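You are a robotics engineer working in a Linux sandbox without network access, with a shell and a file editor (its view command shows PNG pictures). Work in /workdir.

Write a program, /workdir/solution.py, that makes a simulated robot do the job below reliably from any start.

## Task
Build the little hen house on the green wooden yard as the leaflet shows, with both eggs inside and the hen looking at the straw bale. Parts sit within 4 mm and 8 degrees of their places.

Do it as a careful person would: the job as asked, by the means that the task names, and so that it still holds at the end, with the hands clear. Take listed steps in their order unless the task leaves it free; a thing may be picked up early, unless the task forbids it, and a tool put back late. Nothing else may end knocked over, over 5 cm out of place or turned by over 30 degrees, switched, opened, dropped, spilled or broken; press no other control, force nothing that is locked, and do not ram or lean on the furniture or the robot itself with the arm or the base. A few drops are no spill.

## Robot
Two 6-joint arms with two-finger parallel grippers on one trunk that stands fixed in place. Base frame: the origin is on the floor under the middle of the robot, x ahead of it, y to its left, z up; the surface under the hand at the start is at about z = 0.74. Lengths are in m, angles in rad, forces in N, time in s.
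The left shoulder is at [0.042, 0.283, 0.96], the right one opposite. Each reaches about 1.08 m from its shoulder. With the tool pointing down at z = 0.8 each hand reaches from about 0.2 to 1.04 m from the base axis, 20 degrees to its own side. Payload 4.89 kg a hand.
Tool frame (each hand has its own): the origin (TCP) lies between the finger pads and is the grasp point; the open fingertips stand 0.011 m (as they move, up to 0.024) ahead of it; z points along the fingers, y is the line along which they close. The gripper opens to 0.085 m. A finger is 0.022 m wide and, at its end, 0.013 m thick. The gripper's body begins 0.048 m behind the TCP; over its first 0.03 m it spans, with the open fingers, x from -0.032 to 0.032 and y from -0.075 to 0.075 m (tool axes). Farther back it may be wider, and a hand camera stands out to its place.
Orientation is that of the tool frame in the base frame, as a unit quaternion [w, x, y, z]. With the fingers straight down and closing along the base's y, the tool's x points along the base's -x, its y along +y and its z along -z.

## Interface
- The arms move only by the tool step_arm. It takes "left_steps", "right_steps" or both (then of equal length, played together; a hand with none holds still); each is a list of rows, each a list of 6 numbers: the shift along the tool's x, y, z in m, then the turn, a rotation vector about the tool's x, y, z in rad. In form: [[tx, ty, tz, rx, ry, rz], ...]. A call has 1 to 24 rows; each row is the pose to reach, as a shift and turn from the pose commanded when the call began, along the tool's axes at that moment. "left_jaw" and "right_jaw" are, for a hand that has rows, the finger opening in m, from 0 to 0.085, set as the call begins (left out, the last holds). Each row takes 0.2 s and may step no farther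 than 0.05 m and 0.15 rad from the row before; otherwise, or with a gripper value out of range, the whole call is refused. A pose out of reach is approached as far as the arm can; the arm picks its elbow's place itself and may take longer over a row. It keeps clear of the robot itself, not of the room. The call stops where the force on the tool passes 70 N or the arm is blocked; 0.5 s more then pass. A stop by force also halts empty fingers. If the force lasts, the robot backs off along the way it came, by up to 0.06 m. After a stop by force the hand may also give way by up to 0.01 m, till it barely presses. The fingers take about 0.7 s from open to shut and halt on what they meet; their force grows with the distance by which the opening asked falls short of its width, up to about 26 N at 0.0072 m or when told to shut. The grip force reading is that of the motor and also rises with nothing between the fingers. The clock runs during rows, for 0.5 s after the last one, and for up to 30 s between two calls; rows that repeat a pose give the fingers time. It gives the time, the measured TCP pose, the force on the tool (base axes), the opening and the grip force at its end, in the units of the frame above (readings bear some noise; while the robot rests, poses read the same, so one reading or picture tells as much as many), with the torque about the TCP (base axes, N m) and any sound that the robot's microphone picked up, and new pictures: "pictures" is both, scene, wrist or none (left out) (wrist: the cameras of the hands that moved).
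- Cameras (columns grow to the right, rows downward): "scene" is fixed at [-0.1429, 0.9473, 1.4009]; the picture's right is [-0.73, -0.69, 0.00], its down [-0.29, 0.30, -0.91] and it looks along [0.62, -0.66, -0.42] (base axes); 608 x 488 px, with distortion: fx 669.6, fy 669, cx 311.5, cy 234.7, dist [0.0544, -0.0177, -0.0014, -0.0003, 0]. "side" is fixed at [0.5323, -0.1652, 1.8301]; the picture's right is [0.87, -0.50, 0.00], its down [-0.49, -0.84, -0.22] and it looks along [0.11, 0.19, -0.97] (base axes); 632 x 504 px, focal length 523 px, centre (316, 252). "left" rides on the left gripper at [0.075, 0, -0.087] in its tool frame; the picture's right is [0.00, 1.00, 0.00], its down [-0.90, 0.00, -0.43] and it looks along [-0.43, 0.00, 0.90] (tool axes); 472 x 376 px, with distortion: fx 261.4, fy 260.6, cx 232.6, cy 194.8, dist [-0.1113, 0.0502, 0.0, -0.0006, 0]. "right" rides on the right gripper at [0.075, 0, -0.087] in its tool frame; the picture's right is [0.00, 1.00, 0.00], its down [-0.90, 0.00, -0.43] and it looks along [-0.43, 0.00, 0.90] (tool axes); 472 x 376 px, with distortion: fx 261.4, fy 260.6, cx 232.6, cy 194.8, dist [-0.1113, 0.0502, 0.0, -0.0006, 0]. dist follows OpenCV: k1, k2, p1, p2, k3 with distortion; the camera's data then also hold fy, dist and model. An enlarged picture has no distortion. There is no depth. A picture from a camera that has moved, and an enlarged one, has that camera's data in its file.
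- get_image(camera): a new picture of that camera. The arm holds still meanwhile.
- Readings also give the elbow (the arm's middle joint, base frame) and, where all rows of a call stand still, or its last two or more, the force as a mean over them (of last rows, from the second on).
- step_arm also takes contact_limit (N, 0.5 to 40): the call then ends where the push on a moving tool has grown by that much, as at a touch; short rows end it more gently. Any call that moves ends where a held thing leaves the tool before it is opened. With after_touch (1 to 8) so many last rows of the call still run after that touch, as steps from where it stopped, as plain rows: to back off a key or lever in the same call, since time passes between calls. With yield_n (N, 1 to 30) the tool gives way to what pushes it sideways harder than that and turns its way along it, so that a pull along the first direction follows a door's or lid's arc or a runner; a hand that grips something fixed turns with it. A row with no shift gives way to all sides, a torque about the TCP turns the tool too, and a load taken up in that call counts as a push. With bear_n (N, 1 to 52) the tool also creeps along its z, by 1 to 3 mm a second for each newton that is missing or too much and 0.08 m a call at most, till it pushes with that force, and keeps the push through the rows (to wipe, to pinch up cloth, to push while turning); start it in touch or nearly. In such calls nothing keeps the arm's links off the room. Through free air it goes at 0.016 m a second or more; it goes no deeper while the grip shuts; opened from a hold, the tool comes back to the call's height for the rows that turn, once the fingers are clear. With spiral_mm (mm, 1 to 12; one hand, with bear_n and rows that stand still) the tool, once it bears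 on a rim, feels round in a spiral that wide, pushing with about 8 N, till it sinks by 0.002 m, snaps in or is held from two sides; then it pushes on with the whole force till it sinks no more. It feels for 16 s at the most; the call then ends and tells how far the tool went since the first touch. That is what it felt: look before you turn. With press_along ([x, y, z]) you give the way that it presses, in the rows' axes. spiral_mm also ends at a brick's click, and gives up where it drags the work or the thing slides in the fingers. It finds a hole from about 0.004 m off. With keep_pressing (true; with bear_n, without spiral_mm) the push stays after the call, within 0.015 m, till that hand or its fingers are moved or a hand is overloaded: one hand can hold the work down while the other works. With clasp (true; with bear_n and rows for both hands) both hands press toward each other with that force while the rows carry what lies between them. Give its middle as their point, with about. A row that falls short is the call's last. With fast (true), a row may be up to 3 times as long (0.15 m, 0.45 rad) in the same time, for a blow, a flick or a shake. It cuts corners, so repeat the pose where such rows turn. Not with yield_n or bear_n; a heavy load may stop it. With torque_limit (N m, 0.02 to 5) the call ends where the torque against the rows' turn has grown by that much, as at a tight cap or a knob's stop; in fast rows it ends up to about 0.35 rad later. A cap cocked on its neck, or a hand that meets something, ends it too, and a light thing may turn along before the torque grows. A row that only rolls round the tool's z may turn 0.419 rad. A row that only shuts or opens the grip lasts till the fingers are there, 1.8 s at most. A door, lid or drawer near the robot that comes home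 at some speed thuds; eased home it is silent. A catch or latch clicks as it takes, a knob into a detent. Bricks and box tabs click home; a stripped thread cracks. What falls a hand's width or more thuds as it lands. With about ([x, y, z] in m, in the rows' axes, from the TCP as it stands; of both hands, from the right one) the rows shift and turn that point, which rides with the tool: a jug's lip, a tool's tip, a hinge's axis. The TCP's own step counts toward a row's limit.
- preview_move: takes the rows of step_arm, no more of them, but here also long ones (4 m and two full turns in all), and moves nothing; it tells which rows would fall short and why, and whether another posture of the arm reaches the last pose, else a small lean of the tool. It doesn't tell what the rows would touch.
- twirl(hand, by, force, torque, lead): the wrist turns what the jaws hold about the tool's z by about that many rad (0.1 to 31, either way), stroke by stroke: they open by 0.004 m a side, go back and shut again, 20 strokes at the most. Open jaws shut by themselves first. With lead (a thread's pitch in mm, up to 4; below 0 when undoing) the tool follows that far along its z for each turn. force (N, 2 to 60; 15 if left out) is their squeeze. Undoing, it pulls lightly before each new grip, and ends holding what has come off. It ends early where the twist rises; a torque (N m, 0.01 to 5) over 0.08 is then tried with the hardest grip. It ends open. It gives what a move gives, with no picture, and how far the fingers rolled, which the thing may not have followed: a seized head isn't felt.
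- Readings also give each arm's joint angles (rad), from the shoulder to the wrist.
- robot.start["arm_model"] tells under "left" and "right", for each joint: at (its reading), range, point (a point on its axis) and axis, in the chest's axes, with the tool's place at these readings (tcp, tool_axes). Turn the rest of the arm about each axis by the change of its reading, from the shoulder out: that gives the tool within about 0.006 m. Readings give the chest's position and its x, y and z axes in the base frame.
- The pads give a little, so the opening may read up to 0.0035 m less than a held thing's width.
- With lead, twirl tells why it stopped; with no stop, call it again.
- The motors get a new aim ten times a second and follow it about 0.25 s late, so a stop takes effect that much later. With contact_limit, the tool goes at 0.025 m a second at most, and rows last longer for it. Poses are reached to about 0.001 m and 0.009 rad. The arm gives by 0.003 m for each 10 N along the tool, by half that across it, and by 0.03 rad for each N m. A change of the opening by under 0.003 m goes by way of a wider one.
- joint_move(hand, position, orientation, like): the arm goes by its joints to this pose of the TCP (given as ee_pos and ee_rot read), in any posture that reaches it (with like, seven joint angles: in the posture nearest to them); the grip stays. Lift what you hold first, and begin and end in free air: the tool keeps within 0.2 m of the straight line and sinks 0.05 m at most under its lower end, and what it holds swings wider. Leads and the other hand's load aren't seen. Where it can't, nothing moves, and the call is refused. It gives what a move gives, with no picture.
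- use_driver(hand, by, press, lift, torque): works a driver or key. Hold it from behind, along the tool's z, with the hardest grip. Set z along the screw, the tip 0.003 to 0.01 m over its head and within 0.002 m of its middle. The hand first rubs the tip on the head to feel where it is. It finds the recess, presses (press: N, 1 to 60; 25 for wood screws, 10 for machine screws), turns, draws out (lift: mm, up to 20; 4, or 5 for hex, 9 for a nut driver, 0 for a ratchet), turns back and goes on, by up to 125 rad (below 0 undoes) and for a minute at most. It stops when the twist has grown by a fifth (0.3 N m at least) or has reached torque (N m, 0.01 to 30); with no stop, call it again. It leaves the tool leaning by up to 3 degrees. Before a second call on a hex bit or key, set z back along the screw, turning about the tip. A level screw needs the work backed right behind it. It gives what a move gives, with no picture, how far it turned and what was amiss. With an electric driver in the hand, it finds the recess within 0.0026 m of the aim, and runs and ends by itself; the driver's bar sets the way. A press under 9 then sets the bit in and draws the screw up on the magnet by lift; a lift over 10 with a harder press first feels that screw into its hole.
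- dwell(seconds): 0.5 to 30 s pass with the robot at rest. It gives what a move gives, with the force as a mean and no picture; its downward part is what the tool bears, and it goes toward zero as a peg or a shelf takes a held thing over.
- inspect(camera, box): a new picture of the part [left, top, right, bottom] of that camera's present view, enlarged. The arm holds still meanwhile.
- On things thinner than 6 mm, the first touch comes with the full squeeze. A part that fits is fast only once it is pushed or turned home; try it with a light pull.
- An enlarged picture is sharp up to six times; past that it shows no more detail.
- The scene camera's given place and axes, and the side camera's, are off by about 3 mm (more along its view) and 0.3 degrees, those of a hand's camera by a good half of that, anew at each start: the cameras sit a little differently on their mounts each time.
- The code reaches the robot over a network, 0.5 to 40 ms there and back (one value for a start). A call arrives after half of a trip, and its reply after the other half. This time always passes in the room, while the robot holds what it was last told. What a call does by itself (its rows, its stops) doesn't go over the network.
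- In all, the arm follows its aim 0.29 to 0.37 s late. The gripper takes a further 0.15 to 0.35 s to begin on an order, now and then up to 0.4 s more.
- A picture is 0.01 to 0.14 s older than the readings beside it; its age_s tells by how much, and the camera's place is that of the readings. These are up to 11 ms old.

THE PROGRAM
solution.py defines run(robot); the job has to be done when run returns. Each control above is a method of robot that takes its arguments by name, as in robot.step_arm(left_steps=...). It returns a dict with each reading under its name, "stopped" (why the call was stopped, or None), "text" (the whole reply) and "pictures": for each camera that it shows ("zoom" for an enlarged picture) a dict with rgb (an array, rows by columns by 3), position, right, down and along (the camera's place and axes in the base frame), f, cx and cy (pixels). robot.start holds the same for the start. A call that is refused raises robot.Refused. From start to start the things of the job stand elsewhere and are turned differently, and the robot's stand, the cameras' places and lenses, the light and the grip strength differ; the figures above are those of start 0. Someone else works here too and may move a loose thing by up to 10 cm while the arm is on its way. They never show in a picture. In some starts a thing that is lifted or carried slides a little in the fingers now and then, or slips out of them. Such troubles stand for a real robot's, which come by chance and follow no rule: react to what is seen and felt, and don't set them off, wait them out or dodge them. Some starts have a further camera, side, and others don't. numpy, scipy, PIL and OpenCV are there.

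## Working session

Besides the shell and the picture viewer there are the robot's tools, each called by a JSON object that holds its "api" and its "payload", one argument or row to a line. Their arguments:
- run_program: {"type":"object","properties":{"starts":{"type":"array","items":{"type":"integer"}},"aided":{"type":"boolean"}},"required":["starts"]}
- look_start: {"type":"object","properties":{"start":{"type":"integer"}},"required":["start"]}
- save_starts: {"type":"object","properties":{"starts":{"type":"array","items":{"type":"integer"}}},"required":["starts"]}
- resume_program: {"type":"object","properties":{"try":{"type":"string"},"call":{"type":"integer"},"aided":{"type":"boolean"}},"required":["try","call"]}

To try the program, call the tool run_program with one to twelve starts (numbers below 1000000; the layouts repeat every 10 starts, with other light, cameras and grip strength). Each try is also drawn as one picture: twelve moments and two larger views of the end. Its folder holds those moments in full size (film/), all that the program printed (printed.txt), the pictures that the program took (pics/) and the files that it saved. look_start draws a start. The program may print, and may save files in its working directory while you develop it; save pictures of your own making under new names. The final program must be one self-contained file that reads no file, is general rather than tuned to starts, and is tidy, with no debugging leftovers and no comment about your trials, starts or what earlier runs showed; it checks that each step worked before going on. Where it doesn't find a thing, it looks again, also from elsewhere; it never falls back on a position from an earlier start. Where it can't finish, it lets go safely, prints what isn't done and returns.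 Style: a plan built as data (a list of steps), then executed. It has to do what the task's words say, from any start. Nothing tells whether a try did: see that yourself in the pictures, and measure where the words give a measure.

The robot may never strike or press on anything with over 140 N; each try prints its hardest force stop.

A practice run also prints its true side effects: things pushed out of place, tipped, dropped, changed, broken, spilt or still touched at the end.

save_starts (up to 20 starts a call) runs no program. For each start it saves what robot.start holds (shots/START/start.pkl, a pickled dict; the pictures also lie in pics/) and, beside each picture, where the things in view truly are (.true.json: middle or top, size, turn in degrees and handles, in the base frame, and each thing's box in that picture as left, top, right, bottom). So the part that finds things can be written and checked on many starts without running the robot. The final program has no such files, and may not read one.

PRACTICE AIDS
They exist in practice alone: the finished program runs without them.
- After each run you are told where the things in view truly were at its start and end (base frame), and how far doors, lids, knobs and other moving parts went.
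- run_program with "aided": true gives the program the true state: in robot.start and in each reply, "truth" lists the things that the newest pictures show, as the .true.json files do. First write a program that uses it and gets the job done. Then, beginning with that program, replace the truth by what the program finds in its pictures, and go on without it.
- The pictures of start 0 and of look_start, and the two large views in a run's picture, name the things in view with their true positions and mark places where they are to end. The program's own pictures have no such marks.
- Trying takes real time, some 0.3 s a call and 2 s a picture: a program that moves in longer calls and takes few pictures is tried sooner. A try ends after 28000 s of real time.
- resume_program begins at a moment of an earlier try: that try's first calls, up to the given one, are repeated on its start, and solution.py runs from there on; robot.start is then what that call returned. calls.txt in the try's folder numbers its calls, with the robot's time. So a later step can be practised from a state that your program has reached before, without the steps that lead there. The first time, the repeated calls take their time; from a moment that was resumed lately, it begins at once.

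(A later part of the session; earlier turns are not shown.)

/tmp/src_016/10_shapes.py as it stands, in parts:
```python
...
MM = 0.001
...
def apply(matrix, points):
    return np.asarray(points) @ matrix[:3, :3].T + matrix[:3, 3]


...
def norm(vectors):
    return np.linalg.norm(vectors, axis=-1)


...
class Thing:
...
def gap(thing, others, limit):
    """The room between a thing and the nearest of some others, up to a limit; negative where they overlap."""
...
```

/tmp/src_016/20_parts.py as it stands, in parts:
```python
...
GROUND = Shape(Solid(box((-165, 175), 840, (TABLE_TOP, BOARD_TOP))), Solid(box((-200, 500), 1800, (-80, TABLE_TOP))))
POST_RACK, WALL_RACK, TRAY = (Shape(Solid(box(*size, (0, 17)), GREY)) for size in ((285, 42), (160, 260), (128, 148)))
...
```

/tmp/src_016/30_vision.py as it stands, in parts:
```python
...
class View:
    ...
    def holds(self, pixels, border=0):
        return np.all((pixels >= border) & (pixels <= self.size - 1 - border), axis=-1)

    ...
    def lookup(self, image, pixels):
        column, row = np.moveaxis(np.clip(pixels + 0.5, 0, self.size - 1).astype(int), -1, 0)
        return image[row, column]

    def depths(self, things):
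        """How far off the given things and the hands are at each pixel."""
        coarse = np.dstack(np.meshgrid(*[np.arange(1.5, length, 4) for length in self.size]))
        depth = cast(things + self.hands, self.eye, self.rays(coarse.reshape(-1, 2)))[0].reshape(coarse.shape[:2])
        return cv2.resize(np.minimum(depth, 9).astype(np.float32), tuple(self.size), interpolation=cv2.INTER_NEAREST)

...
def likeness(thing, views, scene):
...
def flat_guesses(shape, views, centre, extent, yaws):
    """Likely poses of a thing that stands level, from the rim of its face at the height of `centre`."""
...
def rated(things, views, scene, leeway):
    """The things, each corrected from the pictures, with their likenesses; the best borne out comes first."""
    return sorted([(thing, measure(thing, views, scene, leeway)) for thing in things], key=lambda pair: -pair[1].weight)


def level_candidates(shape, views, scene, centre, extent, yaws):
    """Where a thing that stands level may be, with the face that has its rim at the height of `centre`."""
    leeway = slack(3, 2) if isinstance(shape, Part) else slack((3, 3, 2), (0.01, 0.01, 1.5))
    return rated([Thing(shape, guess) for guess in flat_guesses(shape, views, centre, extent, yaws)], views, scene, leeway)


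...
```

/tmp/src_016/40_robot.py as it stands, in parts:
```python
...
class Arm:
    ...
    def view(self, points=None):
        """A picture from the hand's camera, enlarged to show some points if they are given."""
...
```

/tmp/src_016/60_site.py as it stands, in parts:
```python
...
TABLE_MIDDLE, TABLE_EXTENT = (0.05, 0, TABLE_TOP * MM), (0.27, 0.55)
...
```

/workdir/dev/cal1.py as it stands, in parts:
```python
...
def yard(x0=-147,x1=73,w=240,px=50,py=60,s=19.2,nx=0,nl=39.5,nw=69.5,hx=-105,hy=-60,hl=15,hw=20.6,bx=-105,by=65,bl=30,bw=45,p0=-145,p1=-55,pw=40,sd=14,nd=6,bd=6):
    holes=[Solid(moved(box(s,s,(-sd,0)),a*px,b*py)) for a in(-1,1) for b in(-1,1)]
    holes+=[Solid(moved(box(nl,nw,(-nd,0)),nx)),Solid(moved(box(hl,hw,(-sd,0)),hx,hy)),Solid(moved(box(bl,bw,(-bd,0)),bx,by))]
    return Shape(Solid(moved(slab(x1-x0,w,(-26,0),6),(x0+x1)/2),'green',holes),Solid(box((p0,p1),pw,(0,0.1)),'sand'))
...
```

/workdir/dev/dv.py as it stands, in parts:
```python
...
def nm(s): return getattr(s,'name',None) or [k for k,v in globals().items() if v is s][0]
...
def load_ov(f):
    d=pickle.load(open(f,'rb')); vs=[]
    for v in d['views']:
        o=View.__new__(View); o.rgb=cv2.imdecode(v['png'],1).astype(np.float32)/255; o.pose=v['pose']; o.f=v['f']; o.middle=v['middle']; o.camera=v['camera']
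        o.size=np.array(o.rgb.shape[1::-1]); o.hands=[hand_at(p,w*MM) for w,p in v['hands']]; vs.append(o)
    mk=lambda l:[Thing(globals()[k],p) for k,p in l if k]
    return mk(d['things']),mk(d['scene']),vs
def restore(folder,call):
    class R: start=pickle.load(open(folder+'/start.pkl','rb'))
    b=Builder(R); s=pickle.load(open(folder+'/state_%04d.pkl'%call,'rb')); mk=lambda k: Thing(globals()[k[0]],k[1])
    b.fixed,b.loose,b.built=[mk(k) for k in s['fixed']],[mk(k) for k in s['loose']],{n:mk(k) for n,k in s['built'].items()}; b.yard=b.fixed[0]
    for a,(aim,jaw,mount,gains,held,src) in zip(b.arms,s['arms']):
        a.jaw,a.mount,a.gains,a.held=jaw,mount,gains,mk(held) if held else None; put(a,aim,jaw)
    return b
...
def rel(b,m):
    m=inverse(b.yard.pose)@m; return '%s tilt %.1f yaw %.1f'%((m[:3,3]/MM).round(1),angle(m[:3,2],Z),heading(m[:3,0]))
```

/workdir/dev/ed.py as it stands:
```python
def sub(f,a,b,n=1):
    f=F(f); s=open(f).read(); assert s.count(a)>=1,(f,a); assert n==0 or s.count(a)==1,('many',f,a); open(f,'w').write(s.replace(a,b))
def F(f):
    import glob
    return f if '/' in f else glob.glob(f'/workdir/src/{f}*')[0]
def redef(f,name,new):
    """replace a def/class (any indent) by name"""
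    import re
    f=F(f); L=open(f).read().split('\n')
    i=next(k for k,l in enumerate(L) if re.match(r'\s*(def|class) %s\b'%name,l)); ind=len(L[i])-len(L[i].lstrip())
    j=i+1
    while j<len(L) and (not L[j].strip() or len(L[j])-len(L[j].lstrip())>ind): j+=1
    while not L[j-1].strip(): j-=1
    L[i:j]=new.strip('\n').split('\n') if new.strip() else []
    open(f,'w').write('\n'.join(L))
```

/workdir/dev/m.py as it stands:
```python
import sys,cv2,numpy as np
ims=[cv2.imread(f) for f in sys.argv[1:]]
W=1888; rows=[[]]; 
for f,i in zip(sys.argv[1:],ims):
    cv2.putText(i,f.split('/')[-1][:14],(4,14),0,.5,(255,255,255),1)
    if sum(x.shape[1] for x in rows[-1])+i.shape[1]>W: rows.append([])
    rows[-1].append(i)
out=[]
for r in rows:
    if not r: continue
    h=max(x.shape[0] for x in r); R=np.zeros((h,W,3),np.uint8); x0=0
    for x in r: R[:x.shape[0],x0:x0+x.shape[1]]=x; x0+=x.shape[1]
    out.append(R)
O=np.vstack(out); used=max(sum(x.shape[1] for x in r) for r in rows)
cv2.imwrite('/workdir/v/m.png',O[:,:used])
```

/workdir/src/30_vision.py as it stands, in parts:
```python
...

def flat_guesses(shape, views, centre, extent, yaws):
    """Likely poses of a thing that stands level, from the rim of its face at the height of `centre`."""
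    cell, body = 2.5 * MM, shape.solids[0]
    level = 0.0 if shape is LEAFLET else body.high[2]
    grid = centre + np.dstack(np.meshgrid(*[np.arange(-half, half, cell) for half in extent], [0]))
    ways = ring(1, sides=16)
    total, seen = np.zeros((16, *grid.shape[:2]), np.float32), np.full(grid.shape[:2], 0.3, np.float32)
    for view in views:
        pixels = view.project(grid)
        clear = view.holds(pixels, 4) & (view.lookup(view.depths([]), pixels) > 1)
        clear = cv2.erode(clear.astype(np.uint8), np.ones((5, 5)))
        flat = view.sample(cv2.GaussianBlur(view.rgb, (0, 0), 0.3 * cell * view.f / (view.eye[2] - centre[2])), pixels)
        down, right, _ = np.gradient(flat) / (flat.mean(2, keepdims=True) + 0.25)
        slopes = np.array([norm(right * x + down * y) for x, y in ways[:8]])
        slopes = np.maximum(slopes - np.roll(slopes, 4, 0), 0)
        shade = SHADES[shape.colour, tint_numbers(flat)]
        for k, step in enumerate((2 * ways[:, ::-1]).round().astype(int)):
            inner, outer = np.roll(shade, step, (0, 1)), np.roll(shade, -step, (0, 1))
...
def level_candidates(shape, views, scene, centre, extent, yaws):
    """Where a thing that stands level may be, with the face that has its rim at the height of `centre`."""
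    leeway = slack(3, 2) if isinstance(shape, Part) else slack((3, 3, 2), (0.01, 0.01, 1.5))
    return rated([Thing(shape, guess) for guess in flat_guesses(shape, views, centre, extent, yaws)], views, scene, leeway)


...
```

View /workdir/runs/016_start51/film.png

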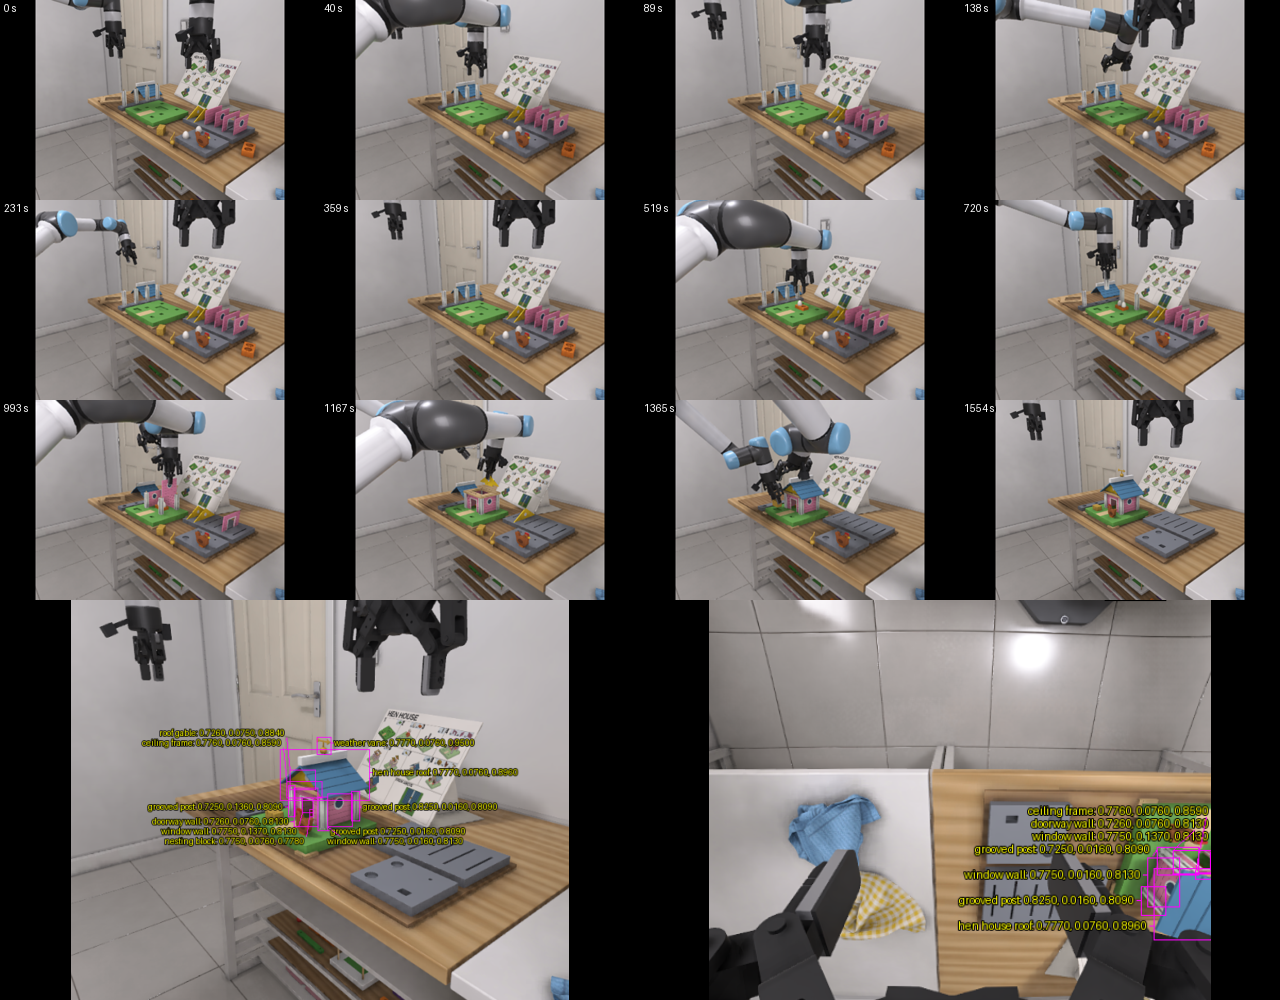

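```bash
cd /workdir && sed -n 1,35p runs/016_start55/log.txt | cut -c1-220; echo ...; sed -n 451,455p runs/016_start55/log.txt | cut -c1-200;  sed -n 496,532p runs/016_start55/log.txt | cut -c1-200
```

```text
   0/   1 recover 
   0/   1  find_yard 
  10/   4   rated [('YARD', 2114, 0.72), ('YARD', -1540, 0.07), ('YARD', -1793, 0.03), ('YARD', -1869, 0.03)] [821.6 -23.4 779.5] tilt 0.0 yaw 0.1 ov/001_r_YARD
  53/   7   fit [ 3.46 -0.99 -5.25  0.   -0.   -0.01] [ 0.56 -0.3   2.35 -0.    0.1  -0.09] [-0.39 -0.72  2.57 -0.01 -0.21  0.03] ov/002_fit
  53/   7   like YARD 0.79 9042
  53/   7  find_lost 
  53/   7   survey 
 102/  12    rated [('LEAF', 2865, 0.72), ('LEAF', 1361, 0.54), ('LEAF', 1309, 0.52), ('LEAF', 859, 0.46)] [ 241.8 -113.4  -28.6] tilt 0.0 yaw 4.2 ov/003_r_LEAFLET
 102/  15    rated [('POST', 1927, 0.72), ('POST', 1420, 0.57), ('POST', 1184, 0.7), ('POST', 13, 0.34)] [ -2.1 177.3 -26. ] tilt 0.0 yaw -0.0 ov/004_r_POST_RACK
 102/  19    rated [('WALL', 837, 0.61), ('WALL', 257, 0.4), ('WALL', -432, 0.26), ('WALL', -552, 0.25)] [313.3 -28.3 -27.3] tilt 0.0 yaw 4.2 ov/005_r_WALL_RACK
 102/  23    rated [('TRAY', 949, 0.66), ('TRAY', 38, 0.36), ('TRAY', 17, 0.35), ('TRAY', -476, 0.22)] [ -81.  -335.9  -25.2] tilt 0.0 yaw -0.0 ov/006_r_TRAY
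 139/  25    measure POST_RACK share 0.74 w 1113 moved [-0.03  0.01  0.42] [ 0.   -0.    0.01] [ -2.2 177.3 -25.6] tilt 0.0 yaw -0.0 ov/007_POST_RACK
 139/  25    rated [('post', 544, 0.71)] [-114.7  177.5  -22.3] tilt 0.1 yaw -0.3 
 139/  26    rated [('post', 620, 0.67)] [-39.7 177.  -22.3] tilt 0.2 yaw 0.3 
 139/  26    rated [('post', 589, 0.74)] [ 35.4 177.1 -22.2] tilt 0.1 yaw 0.4 
 139/  26    rated [('post', 628, 0.65)] [110.4 176.8 -22.2] tilt 0.2 yaw 0.0 
 139/  26    rated [('post', 553, 0.71)] [-114.7  177.5  -22.4] tilt 0.1 yaw -0.3 
 139/  27    rated [('post', 622, 0.67)] [-39.7 177.2 -22.4] tilt 0.1 yaw 0.5 
 139/  27    rated [('post', 582, 0.73)] [ 35.3 176.9 -22.4] tilt 0.3 yaw 0.4 
 139/  27    rated [('post', 608, 0.64)] [110.4 176.6 -22.3] tilt 0.3 yaw -0.2 
 159/  29    measure WALL_RACK share 0.54 w 378 moved [ 2.24  0.03 -1.34] [ 0.   -0.    0.03] [315.6 -28.3 -28.6] tilt 0.0 yaw 4.3 ov/008_WALL_RACK
 159/  30    rated [('gabl', -31, 0.0), ('wind', -65, 0.0), ('wind', -67, 0.0), ('plai', -116, 0.0), ('plai', -119, 0.0)] [ 323.8 -138.   -11.1] tilt 0.0 yaw 4.3 
 159/  31    rated [('gabl', -31, 0.0), ('wind', -64, 0.0), ('wind', -67, 0.0), ('plai', -112, 0.0), ('plai', -115, 0.0)] [320.5 -94.1 -11.1] tilt 0.0 yaw 4.3 
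 159/  32    rated [('gabl', -30, 0.0), ('wind', -65, 0.0), ('wind', -66, 0.0), ('door', -111, 0.0), ('plai', -113, 0.0)] [317.2 -50.2 -11.1] tilt 0.0 yaw 4.3 
 159/  33    rated [('gabl', -18, 0.0), ('wind', -65, 0.0), ('wind', -66, 0.0), ('plai', -112, 0.0), ('plai', -114, 0.0)] [313.9  -6.3 -11.1] tilt 0.0 yaw 4.3 
 159/  34    rated [('gabl', -33, 0.0), ('wind', -64, 0.0), ('wind', -68, 0.0), ('plai', -115, 0.0), ('door', -115, 0.0)] [310.7  37.5 -11.1] tilt 0.0 yaw 4.3 
 159/  35    rated [('gabl', -24, 0.0), ('wind', -67, 0.0), ('wind', -71, 0.0), ('plai', -116, 0.0), ('door', -120, 0.0)] [307.4  81.4 -11.1] tilt 0.0 yaw 4.3 
 184/  37    measure TRAY share 0.74 w 789 moved [-0.25 -0.04 -0.08] [ 0.   -0.    0.05] [ -81.2 -335.9  -25.3] tilt 0.0 yaw 0.0 ov/009_TRAY
 184/  39    rated [('hen', 144, 0.47), ('egg', -71, 0.01), ('hen', -137, 0.23), ('weat', -245, 0.0), ('weat', -246, 0.0)] [-117.  -369.8  -20.3] tilt 0.9 yaw -89.8 
 184/  40    rated [('egg', 103, 0.8), ('weat', -232, 0.0), ('weat', -241, 0.0), ('weat', -278, 0.0), ('weat', -293, 0.0)] [-117.4 -290.   -14.8] tilt 0.8 yaw -0.3 
 184/  41    rated [('egg', -81, 0.01), ('weat', -209, 0.0), ('weat', -213, 0.0), ('weat', -296, 0.0), ('weat', -299, 0.0)] [ -45.3 -381.6  -13.3] tilt 0.0 yaw 0.0 
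 184/  42    rated [('egg', 107, 0.77), ('weat', -212, 0.0), ('weat', -215, 0.0), ('weat', -292, 0.0), ('weat', -292, 0.0)] [ -45.1 -289.9  -14.7] tilt 0.9 yaw -0.0 
 184/  43    rated [('hen', 144, 0.48), ('hen', -143, 0.22)] [-117.1 -369.6  -20.1] tilt 1.2 yaw -89.8 ov/010_r_hen
 184/  43    rated [('egg', 103, 0.79)] [-117.4 -290.1  -14.9] tilt 1.2 yaw -0.4 ov/011_r_egg
 184/  44    rated [('egg', 110, 0.79)] [ -45.1 -290.1  -14.8] tilt 1.3 yaw -0.0 ov/012_r_egg
...
2164/ 630 build ======== hen call 891
2164/ 675  pick_up right cost 126(42) w 14 tip [-15.   0.  36.] lean 59>-89 cam 90
2210/ 675   measure hen share 0.62 w 62 moved [-0.32 -1.    0.28] [ 0.11  0.24 -0.45] [-117.6 -370.6  -19.8] tilt 1.3 yaw -90.3 ov/167_hen
2219/ 676   TROUBLE the fingers missed the hen
2219/ 676  TROUBLE the fingers missed the hen
2412/ 748 build ======== weather vane call 971
2412/ 774  pick_up right cost 80(54) w 6 tip [ -2.  -1. -26.] lean 0>-12 cam -135
2452/ 775   measure weather vane share 0.78 w 78 moved [ 0.74  0.19 -0.14] [-0.47 -0.33  0.13] [ -13.6 -429.4  -25.4] tilt 83.4 yaw 127.9 ov/190_weather_vane
2461/ 775   move r {'contact_limit': 20} tip [ -12.5 -428.9    7.1] tilt 83.6 yaw 127.7 F [0.1, 0.2, -0.4] w 5.8 
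2461/ 775  pick_up -> width 5.8
2461/ 775  put_aside 
2470/ 775   move r {'contact_limit': 15} tip [  64.5 -364.1   11.6] tilt 83.6 yaw 127.7 F [-0.7, -0.4, -0.1] w 5.8 
2472/ 775   move r {'contact_limit': 3} tip [  65.5 -364.1   -0.1] tilt 83.6 yaw 127.7 F [0.9, -0.3, 0.2] w 5.8 CONTACT
2476/ 775  TROUBLE the weather vane was hemmed in
2476/ 775 recover 
2476/ 775  follow_yard 
2498/ 781   fit [-0.04 -0.07  0.1   0.   -0.    0.02] ov/191_fit
2498/ 781   like YARD 0.74 1774
2498/ 781  find_lost 
2522/ 784   find weather vane
2522/ 788    rated [('weat', 60, 0.39), ('weat', -220, 0.05), ('weat', -238, 0.04), ('weat', -245, 0.03), ('weat', -261, 0.03)] [  65.7 -357.6    1.5] tilt 105.6 yaw 131.7 ov/192_r_weather_vane
2522/ 788    rated [('weat', -190, 0.18)] [  65.5 -357.6    1. ] tilt 89.8 yaw 128.7 ov/193_r_weather_vane
2542/ 794    rated [('weat', 290, 0.68), ('weat', -201, 0.08), ('weat', -238, 0.04)] [  65.7 -357.8    1.5] tilt 105.0 yaw 131.5 ov/194_r_weather_vane
2542/ 795    rated [('weat', 289, 0.68), ('weat', 19, 0.37)] [  65.7 -357.8    1.5] tilt 105.0 yaw 131.5 ov/195_r_weather_vane
2542/ 795   find -> True
2542/ 795  review 
2566/ 797   measure hen share 0.54 w 187 moved [ 0.81 -0.15 -0.86] [-0.5  -1.2  -0.32] [-103.8  -60.   -12.6] tilt 1.1 yaw 90.4 ov/196_hen
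2566/ 798   measure straw bale share 0.70 w 170 moved [ 0.22 -0.11 -0.06] [ 0.22 -0.81  0.  ] [-104.1   65.    -7.7] tilt 2.3 yaw -0.5 ov/197_straw_bale
2566/ 798   measure roof share 0.53 w 653 moved [ 0.15 -0.27 -0.25] [ 0.06  0.03 -0.1 ] [  0.6  -0.5 139.5] tilt 0.1 yaw 0.2 ov/198_roof
2566/ 799   measure gable share 0.69 w 99 moved [ 0.23  0.2  -0.49] [ 0.38 -0.4   0.47] [-49.3  -0.8  90.2] tilt 1.2 yaw 90.0 ov/199_gable
2566/ 799   measure gable share 0.00 w 0 moved [0. 0. 0.] [-0. -0. -0.] [50.7 -0.5 90. ] tilt 0.4 yaw 89.5 ov/200_gable
2566/ 800   measure ceiling frame share 0.75 w 286 moved [ 0.62  0.21 -1.35] [-0.08  0.46 -0.19] [ 1.1 -1.3 77.5] tilt 2.2 yaw 0.3 ov/201_ceiling_frame
2600/ 805   measure ceiling frame share 0.77 w 358 moved [ 0.51  0.96 -0.55] [-0.61 -0.28 -0.52] [ 1.1 -0.6 78.3] tilt 1.4 yaw -0.1 ov/202_ceiling_frame
2600/ 805   measure doorway wall share 0.70 w 376 moved [-0.03 -0.09 -0.19] [-0.08 -0.09  0.1 ] [-50.4   0.2   0.9] tilt 0.4 yaw 90.0 ov/203_doorway_wall
2600/ 806   measure window wall share 0.48 w 28 moved [0.03 0.46 0.21] [ 0.46 -0.03 -0.15] [  0.6 -59.2  -0.1] tilt 0.2 yaw 0.1 ov/204_window_wall
2600/ 806   measure window wall share 0.69 w 88 moved [ 0.3   0.04 -0.19] [-0.27 -0.05  0.05] [-0.3 59.5 -0.6] tilt 1.2 yaw -0.9 ov/205_window_wall
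2600/ 807   measure plain wall share 0.00 w 0 moved [0. 0. 0.] [-0. -0.  0.] [49.8 -0.8  0.1] tilt 0.4 yaw 90.2 ov/206_plain_wall
2600/ 807   measure post share 0.71 w 301 moved [ 0.02  0.02 -0.48] [ 0.18 -0.18 -0.06] [-49.8 -59.7 -17.9] tilt 0.1 yaw -0.1 ov/207_post
2600/ 808   measure post share 0.65 w 352 moved [ 0.03 -0.17  0.02] [ 0.18  0.13 -0.17] [-50.2  60.2 -17.2] tilt 0.3 yaw -0.5 ov/208_post
2600/ 808   measure post share 0.59 w 75 moved [ 0.   -0.15 -0.08] [ 0.25  0.14 -0.7 ] [ 50.5 -59.9 -17.5] tilt 0.5 yaw -2.9 ov/209_post
2600/ 809   measure post share 0.56 w 77 moved [0.2  0.46 0.34] [-0.33  0.05  0.24] [ 50.2  59.8 -17.7] tilt 2.1 yaw 0.6 ov/210_post
2600/ 809 build ======== ceiling frame call 1025
```

```bash
cd /workdir && python3 dev/m.py runs/016_start55/ov/005_r_WALL_RACK.jpg
```

```text
(no output)
```

View /workdir/v/m.png

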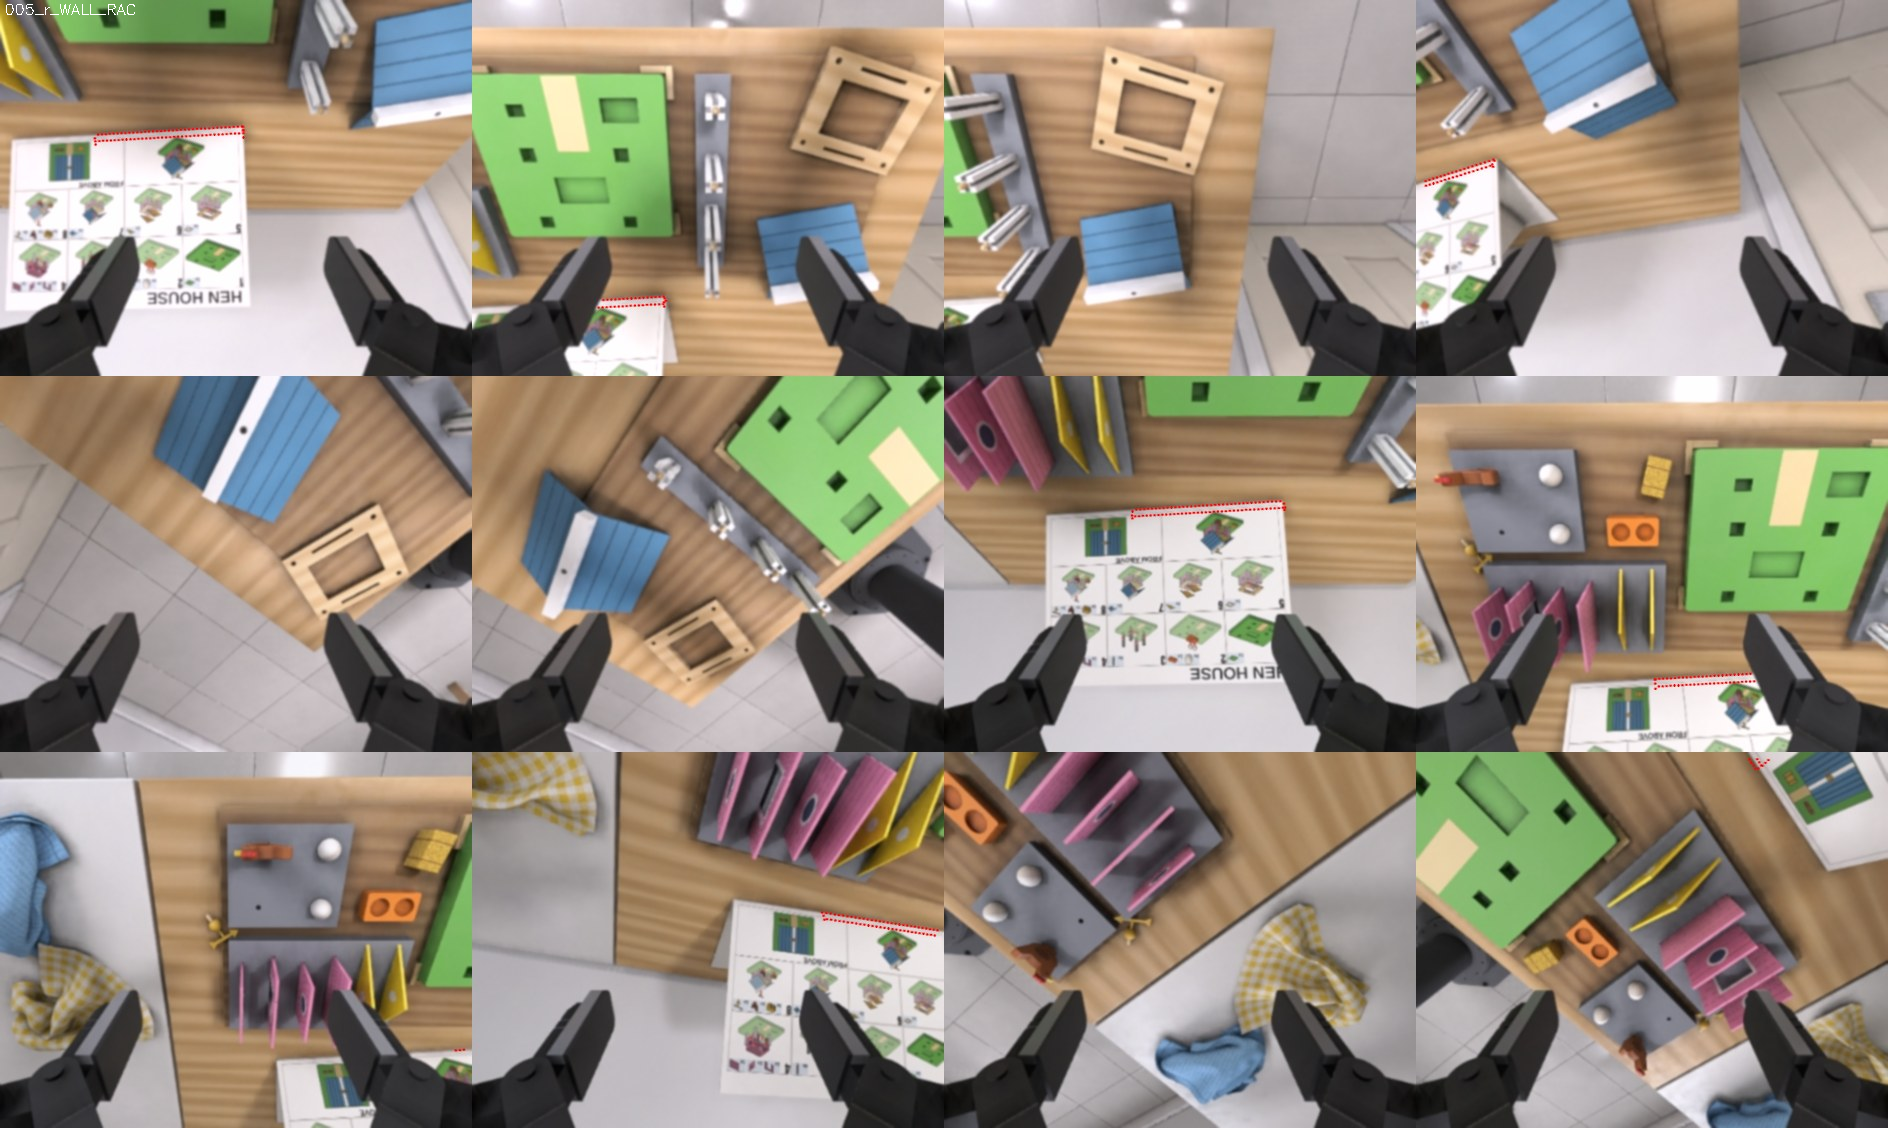

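```bash
cd /workdir && grep -h "rated \[('\(WALL\|TRAY\|POST\|LEAF\)" runs/016*/log.txt | cut -c13-150; echo; for r in 59 64 66 53; do echo == $r; grep -n -B5 -A2 "^.\{10\} TROUBLE" runs/016_start$r/log.txt | cut -c1-190; done
```

```text
 rated [('LEAF', 2043, 0.63), ('LEAF', 650, 0.44), ('LEAF', 526, 0.42), ('LEAF', 318, 0.39)] [246.   28.5 -28. ] tilt 0.0 yaw -13.2 ov/003
 rated [('POST', 1886, 0.79), ('POST', 1138, 0.68), ('POST', -128, 0.28), ('POST', -142, 0.27)] [ -3.2 177.2 -26.4] tilt 0.0 yaw 0.1 ov/00
 rated [('WALL', 3, 0.35), ('WALL', -515, 0.24), ('WALL', -845, 0.19), ('WALL', -855, 0.21)] [  83.3 -279.9  -24.3] tilt 0.0 yaw -0.0 ov/0
 rated [('TRAY', 730, 0.59), ('TRAY', -60, 0.24), ('TRAY', -69, 0.32), ('TRAY', -78, 0.32)] [ -79.7 -335.8  -25.7] tilt 0.0 yaw 0.0 ov/006
 rated [('LEAF', 1915, 0.72), ('LEAF', 592, 0.46), ('LEAF', 533, 0.44), ('LEAF', 303, 0.4)] [265.8 -67.4 -27.7] tilt 0.0 yaw 2.2 ov/003_r_
 rated [('POST', 1605, 0.66), ('POST', 904, 0.63), ('POST', -56, 0.31), ('POST', -87, 0.29)] [ -2.8 177.1 -26.3] tilt 0.0 yaw 0.0 ov/004_r
 rated [('WALL', 181, 0.39), ('WALL', -565, 0.24), ('WALL', -756, 0.22), ('WALL', -782, 0.21)] [  83.6 -280.1  -24.8] tilt 0.0 yaw 0.1 ov/
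 rated [('TRAY', 821, 0.62), ('TRAY', 217, 0.46), ('TRAY', -126, 0.31), ('TRAY', -134, 0.3)] [ -80.1 -336.   -25.2] tilt 0.0 yaw -0.1 ov/0
 rated [('LEAF', 2686, 0.71), ('LEAF', 1141, 0.5), ('LEAF', 862, 0.46), ('LEAF', 541, 0.41)] [243.6 -81.8 -28.5] tilt 0.0 yaw -2.6 ov/003_
 rated [('POST', 1893, 0.73), ('POST', 1095, 0.69), ('POST', -50, 0.31), ('POST', -102, 0.28)] [ -2.2 177.3 -25.4] tilt 0.0 yaw -0.1 ov/00
 rated [('WALL', 254, 0.4), ('WALL', -405, 0.27), ('WALL', -691, 0.24), ('WALL', -722, 0.22)] [  82.4 -279.9  -24.4] tilt 0.0 yaw 0.0 ov/0
 rated [('TRAY', 1066, 0.69), ('TRAY', 35, 0.37), ('TRAY', 23, 0.35), ('TRAY', 1, 0.34)] [ -81.3 -335.7  -24.5] tilt 0.0 yaw -0.0 ov/006_r
 rated [('LEAF', 2865, 0.72), ('LEAF', 1361, 0.54), ('LEAF', 1309, 0.52), ('LEAF', 859, 0.46)] [ 241.8 -113.4  -28.6] tilt 0.0 yaw 4.2 ov/
 rated [('POST', 1927, 0.72), ('POST', 1420, 0.57), ('POST', 1184, 0.7), ('POST', 13, 0.34)] [ -2.1 177.3 -26. ] tilt 0.0 yaw -0.0 ov/004_
 rated [('WALL', 837, 0.61), ('WALL', 257, 0.4), ('WALL', -432, 0.26), ('WALL', -552, 0.25)] [313.3 -28.3 -27.3] tilt 0.0 yaw 4.2 ov/005_r
 rated [('TRAY', 949, 0.66), ('TRAY', 38, 0.36), ('TRAY', 17, 0.35), ('TRAY', -476, 0.22)] [ -81.  -335.9  -25.2] tilt 0.0 yaw -0.0 ov/006
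 rated [('LEAF', 2488, 0.71), ('LEAF', 762, 0.46), ('LEAF', 754, 0.46), ('LEAF', 473, 0.42)] [295.2 -18.5 -28.3] tilt 0.0 yaw 0.2 ov/003_r
 rated [('POST', 2002, 0.81), ('POST', 1221, 0.71), ('POST', -154, 0.27), ('POST', -634, 0.11)] [ -2.5 177.3 -26.1] tilt 0.0 yaw 0.0 ov/00
 rated [('WALL', 402, 0.43), ('WALL', -334, 0.28), ('WALL', -691, 0.24), ('WALL', -785, 0.21)] [  82.8 -279.9  -24.6] tilt 0.0 yaw 0.0 ov/
 rated [('TRAY', 814, 0.61), ('TRAY', 0, 0.0), ('TRAY', -64, 0.33), ('TRAY', -105, 0.31)] [ -80.9 -335.7  -25. ] tilt 0.0 yaw -0.1 ov/006_
 rated [('LEAF', 1928, 0.72), ('LEAF', 416, 0.43), ('LEAF', 361, 0.42), ('LEAF', 173, 0.38)] [267.9   2.8 -27.8] tilt 0.0 yaw -4.7 ov/003_
 rated [('POST', 1934, 0.73), ('POST', 1024, 0.65), ('POST', -4, 0.33), ('POST', -38, 0.31)] [ -1.9 177.  -25.4] tilt 0.0 yaw -0.0 ov/004_
 rated [('WALL', 402, 0.43), ('WALL', -334, 0.28), ('WALL', -581, 0.25), ('WALL', -652, 0.22)] [  82.4 -280.2  -24.1] tilt 0.0 yaw -0.0 ov
 rated [('TRAY', 1138, 0.72), ('TRAY', 150, 0.39), ('TRAY', 117, 0.38), ('TRAY', 0, 0.0)] [ -81.2 -336.1  -25. ] tilt 0.0 yaw 0.0 ov/006_r
 rated [('LEAF', 2539, 0.68), ('LEAF', 874, 0.46), ('LEAF', 867, 0.45), ('LEAF', 487, 0.4)] [262.7 -77.8 -28.5] tilt 0.0 yaw 0.9 ov/003_r_
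 rated [('POST', 1890, 0.71), ('POST', 1106, 0.68), ('POST', -90, 0.29), ('POST', -165, 0.26)] [ -2.7 176.9 -26.1] tilt 0.0 yaw 0.0 ov/004
 rated [('WALL', 263, 0.4), ('WALL', -304, 0.28), ('WALL', -348, 0.26), ('WALL', -635, 0.24)] [  83.  -279.9  -24.7] tilt 0.0 yaw 0.1 ov/0
 rated [('TRAY', 1137, 0.72), ('TRAY', 181, 0.61), ('TRAY', 146, 0.39), ('TRAY', 114, 0.38)] [ -80.5 -335.8  -25. ] tilt 0.0 yaw -0.0 ov/0
 rated [('LEAF', 2047, 0.74), ('LEAF', 624, 0.46), ('LEAF', 554, 0.44), ('LEAF', 218, 0.38)] [278.6  76.8 -28. ] tilt 0.0 yaw -0.7 ov/003_
 rated [('POST', 2200, 0.78), ('POST', 1266, 0.73), ('POST', -17, 0.32), ('POST', -75, 0.3)] [ -2.1 176.7 -25.7] tilt 0.0 yaw -0.0 ov/004_
 rated [('WALL', 184, 0.39), ('WALL', -526, 0.24), ('WALL', -778, 0.21), ('WALL', -787, 0.22)] [  82.2 -280.4  -24.2] tilt 0.0 yaw 0.0 ov/
 rated [('TRAY', 802, 0.62), ('TRAY', -33, 0.28), ('TRAY', -150, 0.3), ('TRAY', -162, 0.3)] [ -81.3 -336.1  -25.1] tilt 0.0 yaw -0.0 ov/00

== 59
264-1157/ 220  measure doorway wall share 0.62 w 248 moved [ 0.66 -0.29  0.17] [ 0.11 -0.19  0.21] [-49.8  -0.8  -0. ] tilt 0.5 yaw -89.7 ov/075_doorway_wall
265-1157/ 220 build ======== ceiling frame call 540
266-1157/ 226  pick_up left cost 92(45) w 28 tip [48. -0.  2.] lean 0>-22 cam 90
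267-1176/ 227   measure ceiling frame share 0.13 w -288 moved [-3.32  2.26 -0.17] [-0.8   0.2   1.27] [-89.8 322.4 -25.7] tilt 0.9 yaw 1.3 ov/076_ceiling_frame
268-1176/ 227   TROUBLE the ceiling frame isn't where it was
269:1176/ 227  TROUBLE the ceiling frame isn't where it was
270-1176/ 227 recover 
271-1176/ 227  follow_yard 
== 64
362-1536/ 388  measure hen share 0.56 w 132 moved [-0.13  0.13  0.02] [-0.38  0.36  0.05] [-105.9  -60.4  -12.1] tilt 0.4 yaw 90.3 ov/097_hen
363-1536/ 388 build ======== weather vane call 755
364-1536/ 421  pick_up right cost 88(61) w 13 tip [ 5.  3. 19.] lean 0>6 cam 180
365-1580/ 422   measure weather vane share 0.78 w 108 moved [ 0.33  0.04 -0.41] [ 0.2 -0.2 -0.1] [ 185.5 -395.1  -25.5] tilt 68.2 yaw -150.5 ov/098_weather_vane
366-1599/ 422   TROUBLE the fingers missed the weather vane
367:1599/ 422  TROUBLE the fingers missed the weather vane
368-1599/ 422 recover 
369-1599/ 422  follow_yard 
== 66
207- 985/ 192  measure plain wall share 0.75 w 241 moved [-0.23 -0.03  0.18] [-0.16 -0.58  0.06] [50.   0.8  0.1] tilt 0.4 yaw 90.2 ov/061_plain_wall
208- 985/ 192 build ======== left wall call 442
209- 985/ 194  pick_up right cost 68(18) w 4 tip [ 0.  0. 50.] lean 3>91 cam -180
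210- 997/ 195   measure window wall share 0.51 w 44 moved [ 0.05 -0.76  0.05] [0.41 0.02 0.05] [  82.4 -301.6  -22.1] tilt 3.5 yaw 0.1 ov/062_window_wall
211-1006/ 195   TROUBLE the fingers missed the window wall
212:1006/ 195  TROUBLE the fingers missed the window wall
213-1006/ 195 recover 
214-1006/ 195  follow_yard 
--
291-1352/ 256  fit [-0.03 -0.   -0.14 -0.06  0.01  0.03] [-0.05 -0.19  0.12 -0.35  0.07  0.08] [ 0.26  0.07  0.14 -0.34  0.15 -0.06] [-0.07  0.19  0.03  0.58 -0.24  0.03] [-0.14 -0.14 -0.23 
292-1352/ 256  like YARD 0.66 352
293-1352/ 256  like post 0.05 -11
294-1352/ 256  like post 0.35 4
295-1352/ 256  like post 0.14 -18
296:1352/ 256  TROUBLE the place for the ceiling frame has moved
297-1352/ 256 recover 
298-1356/ 256  follow_yard 
== 53
355-1524/ 424   move r {'contact_limit': 20} tip [ 184.  -390.     7.4] tilt 67.1 yaw -133.1 F [0.0, 0.2, 0.8] w 17.4 
356-1524/ 424  pick_up -> width 17.4
357-1524/ 424  put_aside 
358-1534/ 425   move r {'contact_limit': 15} tip [ -66.4 -205.2   13.1] tilt 67.1 yaw -133.1 F [0.1, 0.0, 0.0] w 17.4 
359-1537/ 425   move r {'contact_limit': 3} tip [ -67.1 -204.4  -16.4] tilt 67.1 yaw -133.1 F [0.3, 0.6, 0.3] w 17.4 CONTACT
360:1542/ 425  TROUBLE the weather vane was hemmed in
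361-1542/ 425 recover 
362-1542/ 425  follow_yard 
```

```bash
cd /workdir && awk '$0~/ (99[5-9]|100[0-7])(\.[0-9]+)? ?s/' runs/016_start66/calls.txt | cut -c1-220 | head -20; head -3 runs/016_start66/calls.txt | cut -c1-200; ls runs/016_start66 | head -30
```

```text
444 995.9 s step_arm
445 997.4 s step_arm
446 997.4 s inspect
447 998.7 s step_arm
448 1002.5 s step_arm
449 1003.8 s step_arm
450 1006.5 s step_arm
1 2.9 s step_arm
2 5.0 s step_arm
3 5.1 s get_image
calls.txt
film
film.png
log.txt
ov
pics
printed.txt
solution.py
start.pkl
state_0110.pkl
state_0162.pkl
state_0198.pkl
state_0234.pkl
state_0285.pkl
state_0318.pkl
state_0367.pkl
state_0406.pkl
state_0442.pkl
state_0483.pkl
state_0510.pkl
state_0546.pkl
state_0579.pkl
state_0607.pkl
state_0631.pkl
state_0665.pkl
state_0698.pkl
state_0737.pkl
state_0795.pkl
state_0857.pkl
```

```bash
cd /workdir && python3 - <<'E'
exec(open('dev/ed.py').read())
sub('30','def flat_guesses(shape, views, centre, extent, yaws):','def flat_guesses(shape, views, scene, centre, extent, yaws):')
sub('30',"clear = view.holds(pixels, 4) & (view.lookup(view.depths([]), pixels) > 1)","clear = view.holds(pixels, 4) & (view.lookup(view.depths(scene), pixels) > norm(grid - view.eye) - 0.01)")
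sub('30',"""    return rated([Thing(shape, guess) for guess in flat_guesses(shape, views, centre, extent, yaws)], views, scene, leeway)""",
"""    guesses = flat_guesses(shape, views, scene, centre, extent, yaws)
    return rated([Thing(shape, guess) for guess in guesses], views, scene, leeway)""")
E
cat > dev/t13.py <<'E'
exec(open('/workdir/dev/dv.py').read())
cv2.setNumThreads(1)
for r in sys.argv[1:]:
    D='/workdir/runs/'+r
    b=restore(D,int(sorted(glob.glob(D+'/state_*'))[0][-8:-4]))
    for k,shape in (('004',POST_RACK),('005',WALL_RACK),('006',TRAY)):
        th,scene,views=load_ov(glob.glob(D+f'/ov/{k}_*.pkl')[0])
        middle=apply(b.yard.pose,TABLE_MIDDLE)
        c=level_candidates(shape,views,scene,middle+0.025*Z,TABLE_EXTENT,np.arange(-90,90,2))
        print(r,nm(shape),[(round(l.weight),round(l.share,2),round(gap(t,[o for o in scene if o.shape is not GROUND],MM)/MM)) for t,l in c],rel(b,c[0][0].pose))
    for f in sorted(glob.glob(D+'/ov/0[01]*_*RACK.pkl')+glob.glob(D+'/ov/0[01]*_TRAY.pkl')):
        if '_r_' in f: continue
        th,scene,views=load_ov(f); l=likeness(th[0],views,scene+b.loose); print('   close',nm(th[0].shape),'%.2f %.0f'%(l.share,l.weight))
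E
(python3 dev/t13.py 016_start55 016_start51 016_start66 > /tmp/a.txt 2>&1 &); python3 dev/t13.py 016_start52 016_start53 016_start59; sleep 3; cat /tmp/a.txt
```

```text
016_start52 POST_RACK [(1569, np.float64(0.66), 1), (898, np.float64(0.63), 1), (-24, np.float64(0.32), 1), (-69, np.float64(0.3), 1)] [ -2.8 177.2 -26.3] tilt 0.0 yaw 0.1
016_start52 WALL_RACK [(58, np.float64(0.36), 1), (-639, np.float64(0.22), 1), (-810, np.float64(0.2), 1), (-917, np.float64(0.19), -1)] [  83.6 -280.1  -24.8] tilt 0.0 yaw 0.1
016_start52 TRAY [(795, np.float64(0.62), 1), (202, np.float64(0.45), -7), (-91, np.float64(0.32), 1), (-124, np.float64(0.31), 1)] [ -80.1 -336.   -25.4] tilt 0.0 yaw -0.1
   close POST_RACK 0.74 1012
   close WALL_RACK 0.80 1211
   close TRAY 0.76 837
016_start53 POST_RACK [(1818, np.float64(0.71), 1), (1029, np.float64(0.67), 1), (-58, np.float64(0.3), 1), (-106, np.float64(0.28), 1)] [ -2.2 177.4 -25.3] tilt 0.0 yaw -0.1
016_start53 WALL_RACK [(210, np.float64(0.39), 1), (-455, np.float64(0.26), 1), (-710, np.float64(0.23), -1), (-782, np.float64(0.21), 1)] [  82.4 -279.9  -24.5] tilt 0.0 yaw 0.0
016_start53 TRAY [(1004, np.float64(0.67), 1), (8, np.float64(0.35), 1), (5, np.float64(0.35), 1), (0, 0.0, -8)] [ -81.3 -335.7  -24.6] tilt 0.0 yaw -0.0
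   close POST_RACK 0.77 1057
   close WALL_RACK 0.80 1198
   close TRAY 0.75 741
016_start59 POST_RACK [(1851, np.float64(0.71), 1), (1046, np.float64(0.66), 1), (-31, np.float64(0.32), 1), (-84, np.float64(0.29), 1)] [ -1.9 177.  -25.4] tilt 0.0 yaw -0.0
016_start59 WALL_RACK [(232, np.float64(0.4), 1), (-437, np.float64(0.26), 1), (-656, np.float64(0.22), 1), (-716, np.float64(0.23), 0)] [  82.4 -280.2  -24.1] tilt 0.0 yaw -0.0
016_start59 TRAY [(1106, np.float64(0.71), 1), (116, np.float64(0.38), 1), (92, np.float64(0.37), 1), (0, 0.0, -8)] [ -81.2 -336.1  -25.1] tilt 0.0 yaw 0.0
   close POST_RACK 0.78 1098
   close WALL_RACK 0.80 1208
   close TRAY 0.78 847
016_start55 POST_RACK [(1907, np.float64(0.72), 1), (1461, np.float64(0.58), 1), (1136, np.float64(0.69), 1), (0, np.float64(0.33), 1)] [ -2.1 177.3 -26.1] tilt 0.0 yaw -0.0
016_start55 WALL_RACK [(181, np.float64(0.38), 1), (-554, np.float64(0.23), 1), (-665, np.float64(0.22), 1), (-727, np.float64(0.21), -1)] [  82.6 -280.2  -25. ] tilt 0.0 yaw 0.0
016_start55 TRAY [(896, np.float64(0.64), 1), (-4, np.float64(0.34), 1), (-18, np.float64(0.34), 1), (-529, np.float64(0.2), 1)] [ -81.  -335.9  -25.2] tilt 0.0 yaw -0.1
   close POST_RACK 0.79 1147
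   close WALL_RACK 0.54 380
   close TRAY 0.78 798
016_start51 POST_RACK [(1805, np.float64(0.77), 1), (1033, np.float64(0.65), 1), (-132, np.float64(0.27), 1), (-193, np.float64(0.25), 1)] [ -3.  177.2 -26.4] tilt 0.0 yaw 0.1
016_start51 WALL_RACK [(-104, np.float64(0.33), 1), (-684, np.float64(0.21), 1), (-800, np.float64(0.2), 1), (-961, np.float64(0.19), 0)] [  83.3 -279.9  -24.4] tilt 0.0 yaw -0.0
016_start51 TRAY [(728, np.float64(0.58), 1), (-65, np.float64(0.24), -8), (-74, np.float64(0.32), 1), (-86, np.float64(0.32), 1)] [ -79.7 -335.7  -25.9] tilt 0.0 yaw -0.0
   close POST_RACK 0.78 1128
   close WALL_RACK 0.72 988
   close TRAY 0.79 857
016_start66 POST_RACK [(2122, np.float64(0.76), 1), (1224, np.float64(0.71), 1), (-26, np.float64(0.32), 1), (-69, np.float64(0.3), 1)] [ -2.  176.7 -25.7] tilt 0.0 yaw -0.0
016_start66 WALL_RACK [(13, np.float64(0.35), 1), (-259, np.float64(0.27), 1), (-517, np.float64(0.24), 1), (-937, np.float64(0.19), -8)] [  82.2 -280.4  -24.3] tilt 0.0 yaw 0.1
016_start66 TRAY [(806, np.float64(0.62), 1), (-154, np.float64(0.3), 1), (-157, np.float64(0.3), 1), (-301, np.float64(0.25), 1)] [ -81.3 -336.   -25.1] tilt 0.0 yaw -0.0
   close POST_RACK 0.81 1155
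   close WALL_RACK 0.79 1189
   close TRAY 0.73 794
```

```bash
cd /workdir && grep -n -B3 "left the\|slipped out" runs/01[0-6]*/log.txt | grep -v "TROUBLE\|measure\|^--" | cut -c1-260 | head -40; grep -c "shifted" runs/01[0-6]*/log.txt | grep -v ":0"
```

```text
runs/013_start41/log.txt-187- 805/ 186   move r {'contact_limit': 20} tip [  83.4 -257.6   78.8] tilt 2.4 yaw -0.3 F [0.4, 0.2, -0.3] w 4.0 
runs/013_start41/log.txt-188- 805/ 186  pick_up -> width 4.0
runs/013_start41/log.txt-279-1246/ 285 build ======== front wall call 527
runs/013_start41/log.txt-280-1246/ 288  pick_up right cost 74(23) w 4 tip [ 0.  0. 56.] lean 2>90 cam 180
runs/013_start50/log.txt-390-1620/ 316   move l {'contact_limit': 20} tip [-111.3  259.8   30.3] tilt 178.8 yaw -179.7 F [0.3, -0.4, -0.7] w 44.0 
runs/013_start50/log.txt-391-1620/ 316  pick_up -> width 44.0
```

```bash
cd /workdir; grep -h -A3 "pick_up -> width" runs/013_start41/log.txt runs/013_start50/log.txt runs/013_start44/log.txt| grep -B2 -i "left\b.*tool\|stopped\|slipp" | cut -c1-330 | head -20; sed -n 281,285p runs/013_start41/log.txt | cut -c1-330; grep -n "def flat_guesses\|def level_candidates" src/30_vision.py
```

```text
--
 805/ 186  pick_up -> width 4.0
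 808/ 186  move r {} tip [  89.6 -161.7  125.4] tilt 2.8 yaw 33.8 F [-0.2, -0.6, -0.6] w 0.0 the held thing left the tool; the commanded pose is now the measured one
 808/ 186  TEXT ['heard: thud', 'stopped in row 9 (right hand): the held thing left the tool; the commanded pose is now the measured one']
 808/ 186  TROUBLE the right arm was stopped on its way
--
--
1620/ 316  pick_up -> width 44.0
1622/ 317  move l {} tip [-109.8  258.5  215.4] tilt 178.3 yaw -179.7 F [-0.4, 0.8, -0.1] w 0.1 the held thing left the tool; the commanded pose is now the measured one
1622/ 317  TEXT ['heard: thud', 'stopped in row 10 (left hand): the held thing left the tool; the commanded pose is now the measured one']
1622/ 317  TROUBLE the left arm was stopped on its way
1256/ 288   measure doorway wall share 0.59 w 85 moved [-0.07 -0.59 -0.14] [ 2.34  0.1  -0.04] [  83.5 -344.8  -21.6] tilt 4.8 yaw -0.0 ov/092_doorway_wall
1268/ 288   move r {'contact_limit': 20} tip [  83.3 -344.3   39.3] tilt 5.0 yaw 0.0 F [0.2, 0.6, -0.1] w 0.1 the held thing left the tool; the commanded pose is now the measured one
1268/ 288   TROUBLE the doorway wall didn't come up freely
1268/ 288  TROUBLE the doorway wall didn't come up freely
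1268/ 288 recover 
288:def flat_guesses(shape, views, scene, centre, extent, yaws):
445:def level_candidates(shape, views, scene, centre, extent, yaws):
```

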